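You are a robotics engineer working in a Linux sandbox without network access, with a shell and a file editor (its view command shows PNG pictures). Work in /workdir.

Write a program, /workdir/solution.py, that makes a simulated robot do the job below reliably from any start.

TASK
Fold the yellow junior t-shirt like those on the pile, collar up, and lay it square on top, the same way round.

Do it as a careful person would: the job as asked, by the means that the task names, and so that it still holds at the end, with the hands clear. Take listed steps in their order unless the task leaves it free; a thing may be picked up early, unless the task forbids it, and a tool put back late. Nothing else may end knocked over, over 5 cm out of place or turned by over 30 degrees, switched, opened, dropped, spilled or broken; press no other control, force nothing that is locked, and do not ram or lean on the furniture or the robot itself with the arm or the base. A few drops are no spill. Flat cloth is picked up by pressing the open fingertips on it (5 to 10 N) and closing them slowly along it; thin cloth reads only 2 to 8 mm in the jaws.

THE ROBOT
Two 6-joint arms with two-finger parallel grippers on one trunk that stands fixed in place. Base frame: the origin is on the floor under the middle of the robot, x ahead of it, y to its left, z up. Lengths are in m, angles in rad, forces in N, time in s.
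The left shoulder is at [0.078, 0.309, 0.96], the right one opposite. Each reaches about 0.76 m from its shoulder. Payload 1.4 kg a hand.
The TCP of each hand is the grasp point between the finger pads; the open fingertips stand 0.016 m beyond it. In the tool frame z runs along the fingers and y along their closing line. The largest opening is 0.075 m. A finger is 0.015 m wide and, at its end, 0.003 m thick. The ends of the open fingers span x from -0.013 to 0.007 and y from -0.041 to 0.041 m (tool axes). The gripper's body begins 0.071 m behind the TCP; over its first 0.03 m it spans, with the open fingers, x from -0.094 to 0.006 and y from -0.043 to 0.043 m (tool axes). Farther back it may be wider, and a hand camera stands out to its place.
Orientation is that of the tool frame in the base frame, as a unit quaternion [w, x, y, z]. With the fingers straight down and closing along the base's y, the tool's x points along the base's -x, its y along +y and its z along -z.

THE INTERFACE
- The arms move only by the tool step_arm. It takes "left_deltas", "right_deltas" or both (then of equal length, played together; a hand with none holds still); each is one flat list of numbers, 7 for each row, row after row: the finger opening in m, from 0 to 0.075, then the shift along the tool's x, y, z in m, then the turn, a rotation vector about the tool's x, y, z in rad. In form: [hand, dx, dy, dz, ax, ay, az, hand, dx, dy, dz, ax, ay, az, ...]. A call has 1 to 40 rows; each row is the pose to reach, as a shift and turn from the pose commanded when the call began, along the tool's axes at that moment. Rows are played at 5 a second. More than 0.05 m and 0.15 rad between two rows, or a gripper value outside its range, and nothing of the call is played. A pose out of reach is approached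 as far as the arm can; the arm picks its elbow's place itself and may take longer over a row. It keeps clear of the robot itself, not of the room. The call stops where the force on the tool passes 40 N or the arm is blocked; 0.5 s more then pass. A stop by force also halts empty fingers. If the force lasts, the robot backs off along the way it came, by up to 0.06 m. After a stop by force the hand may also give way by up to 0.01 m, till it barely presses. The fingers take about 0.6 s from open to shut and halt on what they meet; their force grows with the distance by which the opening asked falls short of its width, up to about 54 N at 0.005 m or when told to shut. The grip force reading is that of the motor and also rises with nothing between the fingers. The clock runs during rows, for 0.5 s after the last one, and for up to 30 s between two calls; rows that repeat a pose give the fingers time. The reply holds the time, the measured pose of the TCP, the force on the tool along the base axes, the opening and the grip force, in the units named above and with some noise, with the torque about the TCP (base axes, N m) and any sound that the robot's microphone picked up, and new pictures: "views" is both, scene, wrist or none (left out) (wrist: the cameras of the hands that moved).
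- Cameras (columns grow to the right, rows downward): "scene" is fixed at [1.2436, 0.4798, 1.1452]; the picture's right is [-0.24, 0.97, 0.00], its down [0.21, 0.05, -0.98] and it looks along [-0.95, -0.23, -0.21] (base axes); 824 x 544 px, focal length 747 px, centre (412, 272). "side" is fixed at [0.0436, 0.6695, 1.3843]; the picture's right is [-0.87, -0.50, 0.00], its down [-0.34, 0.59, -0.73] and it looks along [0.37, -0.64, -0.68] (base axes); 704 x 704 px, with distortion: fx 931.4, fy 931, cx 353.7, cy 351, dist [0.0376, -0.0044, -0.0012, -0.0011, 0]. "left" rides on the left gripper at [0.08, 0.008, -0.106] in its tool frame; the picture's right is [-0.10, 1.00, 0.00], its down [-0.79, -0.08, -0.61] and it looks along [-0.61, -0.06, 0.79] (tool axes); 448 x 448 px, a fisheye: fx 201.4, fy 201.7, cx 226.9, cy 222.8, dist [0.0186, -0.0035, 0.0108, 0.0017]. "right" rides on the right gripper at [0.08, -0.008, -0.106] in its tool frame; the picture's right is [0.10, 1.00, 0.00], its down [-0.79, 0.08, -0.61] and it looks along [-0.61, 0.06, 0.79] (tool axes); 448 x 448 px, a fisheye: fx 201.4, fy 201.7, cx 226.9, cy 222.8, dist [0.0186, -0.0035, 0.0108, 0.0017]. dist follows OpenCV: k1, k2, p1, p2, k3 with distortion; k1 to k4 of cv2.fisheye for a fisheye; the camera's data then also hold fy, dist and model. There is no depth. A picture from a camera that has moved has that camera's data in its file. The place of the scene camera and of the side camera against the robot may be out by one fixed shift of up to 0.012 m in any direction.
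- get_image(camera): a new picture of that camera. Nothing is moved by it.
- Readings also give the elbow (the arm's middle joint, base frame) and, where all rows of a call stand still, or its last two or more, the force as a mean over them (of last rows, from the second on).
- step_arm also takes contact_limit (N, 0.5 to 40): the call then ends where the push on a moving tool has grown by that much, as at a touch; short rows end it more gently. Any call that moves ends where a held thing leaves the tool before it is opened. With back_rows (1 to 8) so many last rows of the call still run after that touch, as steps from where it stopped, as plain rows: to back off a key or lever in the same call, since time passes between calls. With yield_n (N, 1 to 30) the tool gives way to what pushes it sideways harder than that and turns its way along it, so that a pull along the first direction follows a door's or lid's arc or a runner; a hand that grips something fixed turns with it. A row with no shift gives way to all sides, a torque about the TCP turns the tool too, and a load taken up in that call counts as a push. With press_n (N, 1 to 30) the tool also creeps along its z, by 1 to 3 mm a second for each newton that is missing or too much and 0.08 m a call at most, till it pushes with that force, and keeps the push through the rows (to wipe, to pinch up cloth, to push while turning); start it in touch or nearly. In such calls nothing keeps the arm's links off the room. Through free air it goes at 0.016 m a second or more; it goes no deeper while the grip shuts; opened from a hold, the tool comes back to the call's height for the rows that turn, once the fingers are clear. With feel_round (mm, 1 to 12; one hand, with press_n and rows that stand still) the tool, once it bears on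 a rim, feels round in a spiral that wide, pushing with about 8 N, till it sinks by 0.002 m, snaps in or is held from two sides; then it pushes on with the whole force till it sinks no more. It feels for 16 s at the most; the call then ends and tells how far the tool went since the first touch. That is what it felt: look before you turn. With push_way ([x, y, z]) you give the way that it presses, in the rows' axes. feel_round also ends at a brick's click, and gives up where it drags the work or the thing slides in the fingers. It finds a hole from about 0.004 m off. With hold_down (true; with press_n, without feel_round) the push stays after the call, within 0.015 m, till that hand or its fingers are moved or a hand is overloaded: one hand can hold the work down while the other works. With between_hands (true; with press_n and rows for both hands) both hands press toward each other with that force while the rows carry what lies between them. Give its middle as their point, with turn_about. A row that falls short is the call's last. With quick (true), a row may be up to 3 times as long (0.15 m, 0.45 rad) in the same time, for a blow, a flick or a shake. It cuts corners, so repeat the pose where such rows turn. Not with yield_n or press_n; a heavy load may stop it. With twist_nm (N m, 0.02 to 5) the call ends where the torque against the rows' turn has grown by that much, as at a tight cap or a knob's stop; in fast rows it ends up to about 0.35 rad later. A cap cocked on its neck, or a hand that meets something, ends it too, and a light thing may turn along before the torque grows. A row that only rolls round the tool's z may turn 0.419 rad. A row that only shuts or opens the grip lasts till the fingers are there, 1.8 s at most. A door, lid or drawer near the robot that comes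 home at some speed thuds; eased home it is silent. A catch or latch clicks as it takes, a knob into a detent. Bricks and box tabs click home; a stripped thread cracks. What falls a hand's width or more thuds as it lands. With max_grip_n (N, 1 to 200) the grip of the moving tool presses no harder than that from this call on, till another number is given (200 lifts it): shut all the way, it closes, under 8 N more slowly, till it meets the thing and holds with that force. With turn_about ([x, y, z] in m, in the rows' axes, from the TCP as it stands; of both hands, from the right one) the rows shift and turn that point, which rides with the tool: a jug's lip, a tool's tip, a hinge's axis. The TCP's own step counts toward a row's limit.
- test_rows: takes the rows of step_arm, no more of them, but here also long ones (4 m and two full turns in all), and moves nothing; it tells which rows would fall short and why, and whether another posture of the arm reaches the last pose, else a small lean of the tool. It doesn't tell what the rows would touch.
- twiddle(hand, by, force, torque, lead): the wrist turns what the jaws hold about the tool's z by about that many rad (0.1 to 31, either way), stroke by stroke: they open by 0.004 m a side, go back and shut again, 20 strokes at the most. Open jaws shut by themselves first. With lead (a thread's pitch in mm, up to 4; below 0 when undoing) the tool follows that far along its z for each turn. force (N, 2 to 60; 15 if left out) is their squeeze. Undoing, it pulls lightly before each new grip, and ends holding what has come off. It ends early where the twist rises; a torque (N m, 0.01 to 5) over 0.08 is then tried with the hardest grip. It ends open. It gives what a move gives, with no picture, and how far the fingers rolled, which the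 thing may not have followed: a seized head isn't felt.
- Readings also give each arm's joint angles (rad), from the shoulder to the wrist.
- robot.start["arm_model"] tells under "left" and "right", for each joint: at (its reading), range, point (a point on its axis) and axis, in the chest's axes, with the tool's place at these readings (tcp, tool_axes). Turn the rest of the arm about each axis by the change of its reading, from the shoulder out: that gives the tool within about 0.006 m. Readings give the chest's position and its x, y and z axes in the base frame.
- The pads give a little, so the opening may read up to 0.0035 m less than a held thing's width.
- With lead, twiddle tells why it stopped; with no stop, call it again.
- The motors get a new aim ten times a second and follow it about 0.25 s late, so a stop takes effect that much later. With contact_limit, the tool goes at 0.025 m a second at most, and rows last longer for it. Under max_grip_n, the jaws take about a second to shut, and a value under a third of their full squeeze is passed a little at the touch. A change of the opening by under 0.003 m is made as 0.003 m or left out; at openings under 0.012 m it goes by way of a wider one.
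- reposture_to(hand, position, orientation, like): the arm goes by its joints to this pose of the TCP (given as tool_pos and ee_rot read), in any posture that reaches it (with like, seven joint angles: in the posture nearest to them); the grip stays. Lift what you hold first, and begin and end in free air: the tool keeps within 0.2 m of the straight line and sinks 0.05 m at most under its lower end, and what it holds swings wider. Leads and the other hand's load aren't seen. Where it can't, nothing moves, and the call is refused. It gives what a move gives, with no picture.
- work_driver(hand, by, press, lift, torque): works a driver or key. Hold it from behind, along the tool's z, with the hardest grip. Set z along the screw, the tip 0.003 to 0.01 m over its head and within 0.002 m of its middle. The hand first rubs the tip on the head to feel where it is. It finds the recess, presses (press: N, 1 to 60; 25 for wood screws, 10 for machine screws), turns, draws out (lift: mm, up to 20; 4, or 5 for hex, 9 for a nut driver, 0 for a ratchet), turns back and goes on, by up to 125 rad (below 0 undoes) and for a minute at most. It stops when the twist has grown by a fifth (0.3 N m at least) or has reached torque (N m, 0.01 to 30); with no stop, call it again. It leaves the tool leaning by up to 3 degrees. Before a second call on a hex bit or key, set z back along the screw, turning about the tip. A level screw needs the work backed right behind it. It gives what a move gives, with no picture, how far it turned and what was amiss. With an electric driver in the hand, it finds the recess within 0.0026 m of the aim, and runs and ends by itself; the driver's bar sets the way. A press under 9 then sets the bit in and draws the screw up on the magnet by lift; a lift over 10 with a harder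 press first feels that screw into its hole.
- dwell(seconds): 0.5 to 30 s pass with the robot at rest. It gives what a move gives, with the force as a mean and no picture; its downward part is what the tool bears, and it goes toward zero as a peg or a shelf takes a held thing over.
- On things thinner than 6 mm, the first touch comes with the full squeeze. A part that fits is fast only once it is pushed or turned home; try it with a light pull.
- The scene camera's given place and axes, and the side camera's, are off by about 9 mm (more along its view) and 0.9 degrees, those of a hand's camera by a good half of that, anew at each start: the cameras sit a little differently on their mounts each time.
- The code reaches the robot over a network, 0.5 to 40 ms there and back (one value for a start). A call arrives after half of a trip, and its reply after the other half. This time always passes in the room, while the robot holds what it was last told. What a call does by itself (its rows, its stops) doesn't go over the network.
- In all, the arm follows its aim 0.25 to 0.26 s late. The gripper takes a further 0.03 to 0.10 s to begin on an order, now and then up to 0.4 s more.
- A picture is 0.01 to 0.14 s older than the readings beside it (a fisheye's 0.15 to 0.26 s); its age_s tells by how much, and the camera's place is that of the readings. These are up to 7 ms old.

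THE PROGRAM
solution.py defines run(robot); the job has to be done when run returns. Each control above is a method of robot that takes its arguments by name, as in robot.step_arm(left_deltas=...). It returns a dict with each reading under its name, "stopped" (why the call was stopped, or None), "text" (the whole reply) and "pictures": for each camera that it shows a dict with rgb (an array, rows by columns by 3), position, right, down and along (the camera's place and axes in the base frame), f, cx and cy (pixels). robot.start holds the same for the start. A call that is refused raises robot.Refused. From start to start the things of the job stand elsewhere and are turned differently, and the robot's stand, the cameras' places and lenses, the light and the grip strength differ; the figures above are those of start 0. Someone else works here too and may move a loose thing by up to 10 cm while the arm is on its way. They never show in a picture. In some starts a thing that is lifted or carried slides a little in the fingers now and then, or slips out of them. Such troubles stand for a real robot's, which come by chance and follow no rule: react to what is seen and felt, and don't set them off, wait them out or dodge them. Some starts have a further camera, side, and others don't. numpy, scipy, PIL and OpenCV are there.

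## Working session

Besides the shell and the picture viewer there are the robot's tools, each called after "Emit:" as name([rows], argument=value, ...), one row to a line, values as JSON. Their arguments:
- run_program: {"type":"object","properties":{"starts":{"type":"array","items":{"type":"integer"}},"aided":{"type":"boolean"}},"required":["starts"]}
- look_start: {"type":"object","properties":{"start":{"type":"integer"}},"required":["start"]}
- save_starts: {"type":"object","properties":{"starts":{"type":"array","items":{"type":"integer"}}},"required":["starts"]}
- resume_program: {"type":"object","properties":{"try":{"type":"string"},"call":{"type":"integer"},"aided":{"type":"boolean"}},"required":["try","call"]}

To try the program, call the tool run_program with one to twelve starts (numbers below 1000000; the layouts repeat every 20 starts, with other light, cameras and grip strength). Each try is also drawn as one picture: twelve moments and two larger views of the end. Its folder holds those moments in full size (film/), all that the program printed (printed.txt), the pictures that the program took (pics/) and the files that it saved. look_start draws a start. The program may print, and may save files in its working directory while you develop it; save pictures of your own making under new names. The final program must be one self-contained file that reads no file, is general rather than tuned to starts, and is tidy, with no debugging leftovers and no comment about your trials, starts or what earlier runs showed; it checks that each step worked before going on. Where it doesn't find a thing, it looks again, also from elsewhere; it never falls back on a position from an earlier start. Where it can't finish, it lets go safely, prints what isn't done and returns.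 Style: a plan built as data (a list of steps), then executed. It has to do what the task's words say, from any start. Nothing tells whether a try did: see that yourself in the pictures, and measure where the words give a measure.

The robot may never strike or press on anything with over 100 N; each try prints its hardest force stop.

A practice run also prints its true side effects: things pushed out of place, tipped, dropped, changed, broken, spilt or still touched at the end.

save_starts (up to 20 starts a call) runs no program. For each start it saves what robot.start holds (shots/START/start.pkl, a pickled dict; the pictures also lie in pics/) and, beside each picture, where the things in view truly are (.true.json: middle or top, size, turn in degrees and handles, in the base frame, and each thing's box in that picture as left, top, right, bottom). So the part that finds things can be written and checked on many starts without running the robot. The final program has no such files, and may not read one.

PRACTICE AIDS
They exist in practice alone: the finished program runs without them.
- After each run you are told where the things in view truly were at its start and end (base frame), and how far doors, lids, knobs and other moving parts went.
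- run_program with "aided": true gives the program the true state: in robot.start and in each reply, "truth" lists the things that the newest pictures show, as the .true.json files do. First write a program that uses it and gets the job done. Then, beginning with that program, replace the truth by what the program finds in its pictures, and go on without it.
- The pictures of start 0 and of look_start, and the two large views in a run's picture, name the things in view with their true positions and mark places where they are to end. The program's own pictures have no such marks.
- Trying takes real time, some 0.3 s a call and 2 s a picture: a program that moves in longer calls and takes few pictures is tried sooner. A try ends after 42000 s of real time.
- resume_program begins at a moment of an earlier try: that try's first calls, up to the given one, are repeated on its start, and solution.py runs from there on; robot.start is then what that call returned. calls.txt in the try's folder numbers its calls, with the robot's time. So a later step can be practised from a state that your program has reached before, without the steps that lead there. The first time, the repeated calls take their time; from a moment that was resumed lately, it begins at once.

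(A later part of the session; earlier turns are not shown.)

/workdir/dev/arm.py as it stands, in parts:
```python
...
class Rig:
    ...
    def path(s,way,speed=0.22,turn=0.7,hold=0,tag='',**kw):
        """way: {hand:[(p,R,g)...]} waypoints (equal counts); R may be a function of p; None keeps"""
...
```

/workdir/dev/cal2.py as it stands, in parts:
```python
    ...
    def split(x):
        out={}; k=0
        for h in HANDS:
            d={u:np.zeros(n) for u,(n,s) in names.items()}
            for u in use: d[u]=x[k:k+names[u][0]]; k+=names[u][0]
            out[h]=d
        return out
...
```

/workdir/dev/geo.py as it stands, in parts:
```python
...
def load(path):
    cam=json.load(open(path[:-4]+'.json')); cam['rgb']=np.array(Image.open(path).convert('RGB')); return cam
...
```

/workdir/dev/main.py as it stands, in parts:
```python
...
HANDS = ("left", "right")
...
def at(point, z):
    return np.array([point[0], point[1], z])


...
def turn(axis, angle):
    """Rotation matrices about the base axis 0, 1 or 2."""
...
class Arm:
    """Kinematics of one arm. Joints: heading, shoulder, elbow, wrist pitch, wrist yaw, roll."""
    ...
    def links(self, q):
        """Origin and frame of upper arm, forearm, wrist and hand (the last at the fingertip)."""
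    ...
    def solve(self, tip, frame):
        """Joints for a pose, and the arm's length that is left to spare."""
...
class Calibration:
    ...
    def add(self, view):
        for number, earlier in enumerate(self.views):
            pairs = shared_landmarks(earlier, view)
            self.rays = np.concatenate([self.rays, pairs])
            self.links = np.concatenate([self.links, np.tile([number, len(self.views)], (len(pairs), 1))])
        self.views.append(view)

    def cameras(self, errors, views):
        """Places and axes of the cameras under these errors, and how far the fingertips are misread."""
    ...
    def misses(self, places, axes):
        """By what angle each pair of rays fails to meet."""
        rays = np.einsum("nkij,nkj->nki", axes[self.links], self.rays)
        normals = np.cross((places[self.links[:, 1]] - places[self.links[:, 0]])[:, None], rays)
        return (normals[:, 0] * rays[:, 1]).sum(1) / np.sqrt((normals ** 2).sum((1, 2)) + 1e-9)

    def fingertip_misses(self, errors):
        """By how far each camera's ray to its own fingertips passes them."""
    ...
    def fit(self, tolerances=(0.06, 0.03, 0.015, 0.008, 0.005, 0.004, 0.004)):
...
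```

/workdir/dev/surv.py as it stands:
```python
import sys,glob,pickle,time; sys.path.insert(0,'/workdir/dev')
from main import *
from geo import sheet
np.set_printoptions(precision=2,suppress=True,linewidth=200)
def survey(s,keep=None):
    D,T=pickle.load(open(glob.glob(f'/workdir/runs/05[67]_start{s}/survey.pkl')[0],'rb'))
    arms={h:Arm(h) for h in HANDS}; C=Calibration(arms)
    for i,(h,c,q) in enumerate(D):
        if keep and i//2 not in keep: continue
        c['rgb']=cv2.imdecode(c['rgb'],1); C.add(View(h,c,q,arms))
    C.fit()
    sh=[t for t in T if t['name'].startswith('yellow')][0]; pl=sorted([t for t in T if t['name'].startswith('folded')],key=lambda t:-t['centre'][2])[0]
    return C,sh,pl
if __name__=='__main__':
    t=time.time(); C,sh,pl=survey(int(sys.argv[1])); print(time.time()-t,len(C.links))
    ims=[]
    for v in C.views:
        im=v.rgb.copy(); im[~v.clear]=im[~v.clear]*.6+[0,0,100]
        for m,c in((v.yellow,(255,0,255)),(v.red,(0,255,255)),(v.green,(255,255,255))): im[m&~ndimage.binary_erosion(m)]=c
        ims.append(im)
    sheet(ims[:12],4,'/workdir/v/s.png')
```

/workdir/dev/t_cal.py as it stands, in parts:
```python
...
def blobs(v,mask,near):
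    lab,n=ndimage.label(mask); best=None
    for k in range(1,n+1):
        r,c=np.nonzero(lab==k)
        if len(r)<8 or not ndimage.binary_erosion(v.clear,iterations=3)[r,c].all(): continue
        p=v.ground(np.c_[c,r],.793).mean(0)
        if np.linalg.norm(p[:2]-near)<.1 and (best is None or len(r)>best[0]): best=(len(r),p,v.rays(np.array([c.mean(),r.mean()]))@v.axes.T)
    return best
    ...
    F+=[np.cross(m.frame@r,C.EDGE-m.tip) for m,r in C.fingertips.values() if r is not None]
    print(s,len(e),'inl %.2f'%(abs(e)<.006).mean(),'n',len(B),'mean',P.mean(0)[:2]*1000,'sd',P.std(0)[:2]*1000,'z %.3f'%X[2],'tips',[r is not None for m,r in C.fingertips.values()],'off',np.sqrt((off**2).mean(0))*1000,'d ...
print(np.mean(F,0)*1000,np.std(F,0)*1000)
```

View /workdir/v/s.png

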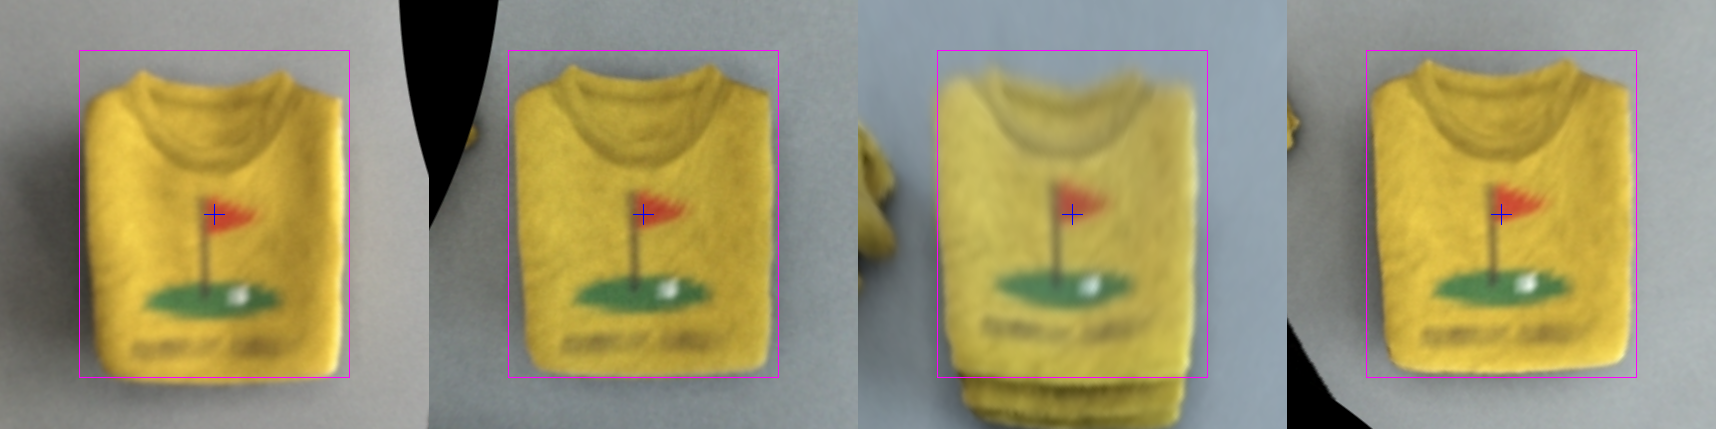

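```bash
cd /workdir/dev; cat > t_cal2.py <<'E'
from surv import *
exec(open('t_cal.py').read().split('A=[]')[0])
def rep(C,pl,tag):
    c=np.array(pl['centre']); R=turn(2,rad(pl['yaw']+90)); E=np.concatenate([C.arms[h].errors for h in HANDS])
    B=[(v,blobs(v,v.red,c[:2])) for v in C.views]; B=[(v,b) for v,b in B if b]
    P=np.array([(b[1]-c)@R for v,b in B]).reshape(-1,3)
    e=C.misses(*C.cameras(E,C.views)[:2]); off=C.cameras(E,C.views)[2]
    print(tag,len(e),'inl %.2f'%(abs(e)<.006).mean(),'med %.2f'%(np.median(abs(e))*201),[(v.hand[0],*(p[:2]*1000).round().astype(int).tolist()) for (v,b),p in zip(B,P)],'off',np.sqrt((off**2).mean(0))*1000)
for s in (11,10,2,8):
    C,sh,pl=survey(s); rep(C,pl,s)
    C.fit((.004,)*10); rep(C,pl,' more')
    C.fit((.03,.02,.02,.015,.015,.01,.01,.008,.008,.006,.006,.004,.004)); rep(C,pl,' again')
    n=np.zeros((14,14),int); np.add.at(n,tuple(C.links.T),1); print((n+n.T).sum(1))
    for h in HANDS: print(h,np.degrees(C.arms[h].errors[:15]).round(1),C.arms[h].errors[15:]*1000)
E
python3 t_cal2.py
```

```text
11 669 inl 0.76 med 0.41 [('r', -6, -16), ('r', -7, -1), ('r', -16, -12), ('r', -23, -19)] off [11.49  4.27  6.82]
 more 669 inl 0.72 med 0.46 [('r', 6, -13), ('r', 4, 1), ('r', -10, -19), ('r', -11, -19)] off [6.19 2.7  7.13]
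 again 669 inl 0.75 med 0.40 [('r', -4, -17), ('r', -5, 0), ('r', -15, -13), ('r', -22, -19)] off [10.76  4.17  6.89]
[ 84 133  47 148  83 195 117 103  86  96  29  54  93  70]
left [ 0.2 -0.6  1.4 -0.7 -0.3  5.3  0.   0.3 -1.3  0.4  0.7  0.  -0.1 -0.2  0.2] [ 0.95 -0.04  1.57]
right [-0.3  2.4 -1.8  6.7  0.5 -4.1  0.   0.2 -1.5  0.5  1.6 -0.  -0.1 -0.1 -0.1] [ 2.36 -5.44 -9.95]
10 693 inl 0.90 med 0.33 [('l', -5, -21), ('r', 6, -1), ('r', 8, -2), ('r', 6, -2), ('r', 7, -1), ('r', 6, -1), ('r', 7, -1)] off [5.62 2.97 7.13]
 more 693 inl 0.89 med 0.34 [('l', -6, -20), ('r', 7, -2), ('r', 8, -3), ('r', 7, -2), ('r', 8, -1), ('r', 7, -1), ('r', 7, -1)] off [5.59 2.87 7.11]
 again 693 inl 0.90 med 0.33 [('l', -5, -21), ('r', 6, -1), ('r', 8, -2), ('r', 6, -2), ('r', 7, -1), ('r', 6, -1), ('r', 7, -1)] off [5.62 2.97 7.13]
[ 68 191  13 197  99 164  69 156  46 131   0  90  55 107]
left [-0.8  4.5 -5.   7.7  1.6 -1.6  0.   0.3 -1.4  0.9  0.7  0.  -0.3 -0.2 -0.1] [-1.93  0.48 -0.74]
right [-0.  -0.5  1.9 -1.1  0.4  5.4  0.   0.2 -1.3  0.5  1.5  0.   0.2 -0.3 -0.2] [-1.7   4.71  5.13]
2 855 inl 0.80 med 0.36 [('l', 14, -11), ('r', -6, -10), ('r', -3, -11), ('r', -6, -11), ('r', -5, -10), ('r', -5, -10), ('r', -5, -9)] off [6.46 2.95 6.44]
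 more 855 inl 0.79 med 0.36 [('l', 15, -10), ('r', -6, -10), ('r', -3, -11), ('r', -6, -11), ('r', -5, -10), ('r', -5, -10), ('r', -5, -9)] off [6.51 2.76 6.45]
 again 855 inl 0.80 med 0.37 [('l', 13, -15), ('r', -6, -9), ('r', -3, -11), ('r', -5, -11), ('r', -5, -10), ('r', -5, -10), ('r', -5, -9)] off [6.12 3.44 6.82]
[114 214  35 166 131 171 121 148  89 127  79  85 125 105]
left [-0.  -2.5  3.7 -3.4 -0.7 -4.   0.   0.3 -1.1  0.6  0.6 -0.  -0.5 -0.4 -0.3] [ 3.06  3.45 -2.31]
right [ 0.9  0.8  1.   2.1 -1.6  0.8  0.   0.2 -1.4  0.5  1.4 -0.  -0.2 -0.4  0.2] [ 0.64 -2.38 -1.3 ]
8 708 inl 0.80 med 0.42 [('r', -10, -5), ('r', -4, -8), ('r', -6, -6)] off [5.22 3.45 5.13]
 more 708 inl 0.79 med 0.43 [('r', -9, -5), ('r', -3, -9), ('r', -5, -6)] off [4.93 2.28 4.85]
 again 708 inl 0.80 med 0.42 [('r', -10, -4), ('r', -4, -8), ('r', -6, -6)] off [5.12 3.43 5.1 ]
[ 64 164  44 151  87 174  61 162  40 130  49  55  98 137]
left [-0.  -0.8  1.6 -0.3 -1.6  2.2  0.   0.2 -1.2  0.6  0.8 -0.   0.3 -0.3  0. ] [ 3.9   0.9  -2.86]
right [-0.7  2.4 -2.   4.7  1.4  4.9  0.   0.3 -1.3  0.5  0.9 -0.  -0.  -0.3  0.3] [2.82 0.02 4.2 ]
```

```bash
cd /workdir/dev; cat > t_cal3.py <<'E'
import os; os.environ['OMP_NUM_THREADS']='1'; os.environ['OPENBLAS_NUM_THREADS']='1'
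from surv import *
import main
exec(open('t_cal.py').read().split('A=[]')[0])
if not os.path.exists('cache_cal.pkl'):
    L=[]
    for s in range(20):
        C,sh,pl=survey(s); c=np.array(pl['centre']); B=[]
        for i,v in enumerate(C.views):
            for k,m in enumerate((v.red,ndimage.binary_closing(v.green,iterations=3))):
                b=blobs(v,m,c[:2])
                if b and np.linalg.norm(v.position-c)<.62: B.append((i,k,b[2]@v.axes))
        for v in C.views:
            v.picture={k:x for k,x in v.picture.items() if k!='rgb'}; v.rgb=v.sight=v.clear=v.yellow=v.red=v.green=v.looks=None
        L.append((C,pl,B))
    pickle.dump(L,open('cache_cal.pkl','wb'))
L=pickle.load(open('cache_cal.pkl','rb'))
def fit(C,sm=.006,st=.008,spread=Arm.SPREAD,tol=(0.06,0.03,0.015,0.008,0.005,0.004,0.004),usual=Arm.USUAL):
    usual,spread=np.tile(usual,2),np.tile(spread,2); errors=usual.copy(); n=len(C.links)
    def residuals(errors):
        places,axes,offsets=C.cameras(errors,C.views)
        return np.r_[C.misses(places,axes)/sm,offsets.ravel()/st,C.fingertip_misses(errors)/0.0007,(errors-usual)/spread]
    for t in tol:
        now=residuals(errors); S=np.array([residuals(errors+1e-4*d)-now for d in np.diag(spread)])/1e-4
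        w=np.ones(len(now)); w[:n]=(1+(now[:n]*sm/t)**2)**-2
        errors=errors-spread*np.linalg.solve((S*w)@S.T,(S*w)@now)
    return errors
def score(tag,show=False,**kw):
    E=[];P=[]
    for s,(C,pl,B) in enumerate(L):
        e=fit(C,**kw); P+=list(e.reshape(2,-1)); pos,ax,off=C.cameras(e,C.views); c=np.array(pl['centre']); R=turn(2,rad(pl['yaw']+90))
        for i,k,r in B:
            r=ax[i]@r; p=(pos[i]+r*(.793-pos[i][2])/r[2]-c)@R; E.append((s,C.views[i].hand=='left',k,*p[:2]*1000))
    E=np.array(E); mu=[np.median(E[E[:,2]==k,3:],0) for k in(0,1)]
    for k in(0,1): E[E[:,2]==k,3:]-=mu[k]
    d=np.linalg.norm(E[:,3:],axis=1); lr=[np.linalg.norm(E[(E[:,0]==s)&(E[:,1]==1),3:].mean(0)-E[(E[:,0]==s)&(E[:,1]==0),3:].mean(0)) for s in range(20) if ((E[:,0]==s)&(E[:,1]==1)).any()]
    print(tag,'abs med %.1f p90 %.1f max %.1f'%(np.median(d),np.percentile(d,90),d.max()),'left-right',np.round(lr),np.round(mu,1).tolist())
    if show: P=np.array(P); print(np.degrees(P[:,:15].mean(0)),'\n',np.degrees(P[:,:15].std(0)),P[:,15:].mean(0)*1000,P[:,15:].std(0)*1000); print(np.corrcoef(P[:,:6].T))
if __name__=='__main__':
    score('base')
    for st in (.004,.002): score('st %g'%st,st=st,show=True)
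    score('sm .012 st .004',sm=.012,st=.004)
E
time python3 t_cal3.py
```

```text
base abs med 5.5 p90 12.5 max 42.7 left-right [ 5. 19.  5.  5.  8. 10. 17. 24.  5.  2.  3.] [[2.2, -5.1], [-56.9, 12.0]]
st 0.004 abs med 3.9 p90 9.4 max 43.3 left-right [ 8. 11.  4. 11.  5. 11. 14. 26.  1.  1.  8.] [[3.0, -6.2], [-55.8, 11.3]]
[-0.02  0.4   0.37  0.94  0.02  0.33  0.    0.24 -1.32  0.56  0.93  0.   -0.04 -0.09  0.02] 
 [0.5  1.91 2.66 3.06 1.2  2.48 0.   0.02 0.15 0.09 0.34 0.01 0.29 0.25 0.21] [ 0.91  0.15 -0.73] [3.39 3.03 4.17]
[[ 1.    0.08 -0.07  0.1  -0.96 -0.06]
 [ 0.08  1.   -1.    1.   -0.04 -0.14]
 [-0.07 -1.    1.   -1.    0.03  0.14]
 [ 0.1   1.   -1.    1.   -0.06 -0.14]
 [-0.96 -0.04  0.03 -0.06  1.   -0.12]
 [-0.06 -0.14  0.14 -0.14 -0.12  1.  ]]
st 0.002 abs med 4.2 p90 10.7 max 42.6 left-right [10.  8.  8. 14.  3. 13. 14. 27.  4.  2. 15.] [[4.9, -7.2], [-53.8, 9.5]]
[-0.02  0.24  0.61  0.64  0.03  0.31  0.    0.24 -1.35  0.53  0.89 -0.   -0.04 -0.04  0.03] 
 [0.49 1.82 2.46 2.8  1.16 2.33 0.   0.02 0.29 0.11 0.37 0.01 0.31 0.35 0.3 ] [ 0.93  0.18 -0.91] [3.67 3.11 4.53]
[[ 1.    0.1  -0.1   0.11 -0.97 -0.07]
 [ 0.1   1.   -1.    1.   -0.06 -0.17]
 [-0.1  -1.    1.   -1.    0.05  0.16]
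 [ 0.11  1.   -1.    1.   -0.06 -0.16]
 [-0.97 -0.06  0.05 -0.06  1.   -0.16]
 [-0.07 -0.17  0.16 -0.16 -0.16  1.  ]]
sm .012 st .004 abs med 4.8 p90 12.5 max 49.0 left-right [12. 10. 11. 17.  3. 16. 40. 29.  4.  2. 16.] [[4.8, -7.1], [-54.0, 9.0]]
real	0m45.213s
user	0m47.329s
sys	0m2.714s
```

```bash
cd /workdir; ls; ls dev src runs | head -200
```

```text
dev
pics
runs
shots
solution.py
src
start0
v
dev:
__pycache__
arm.py
ba_009_start16.pkl
ba_009_start3.pkl
ba_009_start9.pkl
build.py
cache_cal.pkl
cal.py
cal2.py
fitclash.py
fitclash2.py
fx.py
geo.py
last.py
lay.py
main.py
multi.py
show.py
spy.py
stiff.py
surv.py
t_cal.py
t_cal2.py
t_cal3.py
t_top.py
top.py
zone.py

runs:
002_start16
003_start16
004_start16
005_start16
006_start16
007_start16
008_start3
009_start16
009_start3
009_start9
010_start16
011_start16
012_start16
013_start16
014_start16
015_start16
016_start16
017_start16
018_start16
019_start16
020_start16
021_start16
022_start16
023_start16
024_start16
025_start16
026_start16
027_start16
028_start16
029_start16
030_start16
031_start16
032_start16
033_start16
034_start16
035_start16
036_start16
037_start16
038_start16
039_start16
040_start16
041_start16
042_start16
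043_start16
044_start16
045_start16
046_start16
047_start16
048_start16
049_start16
050_start16
051_start16
052_start16
053_start16
054_start16
055_start16
056_start0
056_start1
056_start2
056_start3
056_start4
056_start5
056_start6
056_start7
056_start8
056_start9
057_start10
057_start11
057_start12
057_start13
057_start14
057_start15
057_start16
057_start17
057_start18
057_start19

src:
a_head.py
b_arm.py
c_view.py
```

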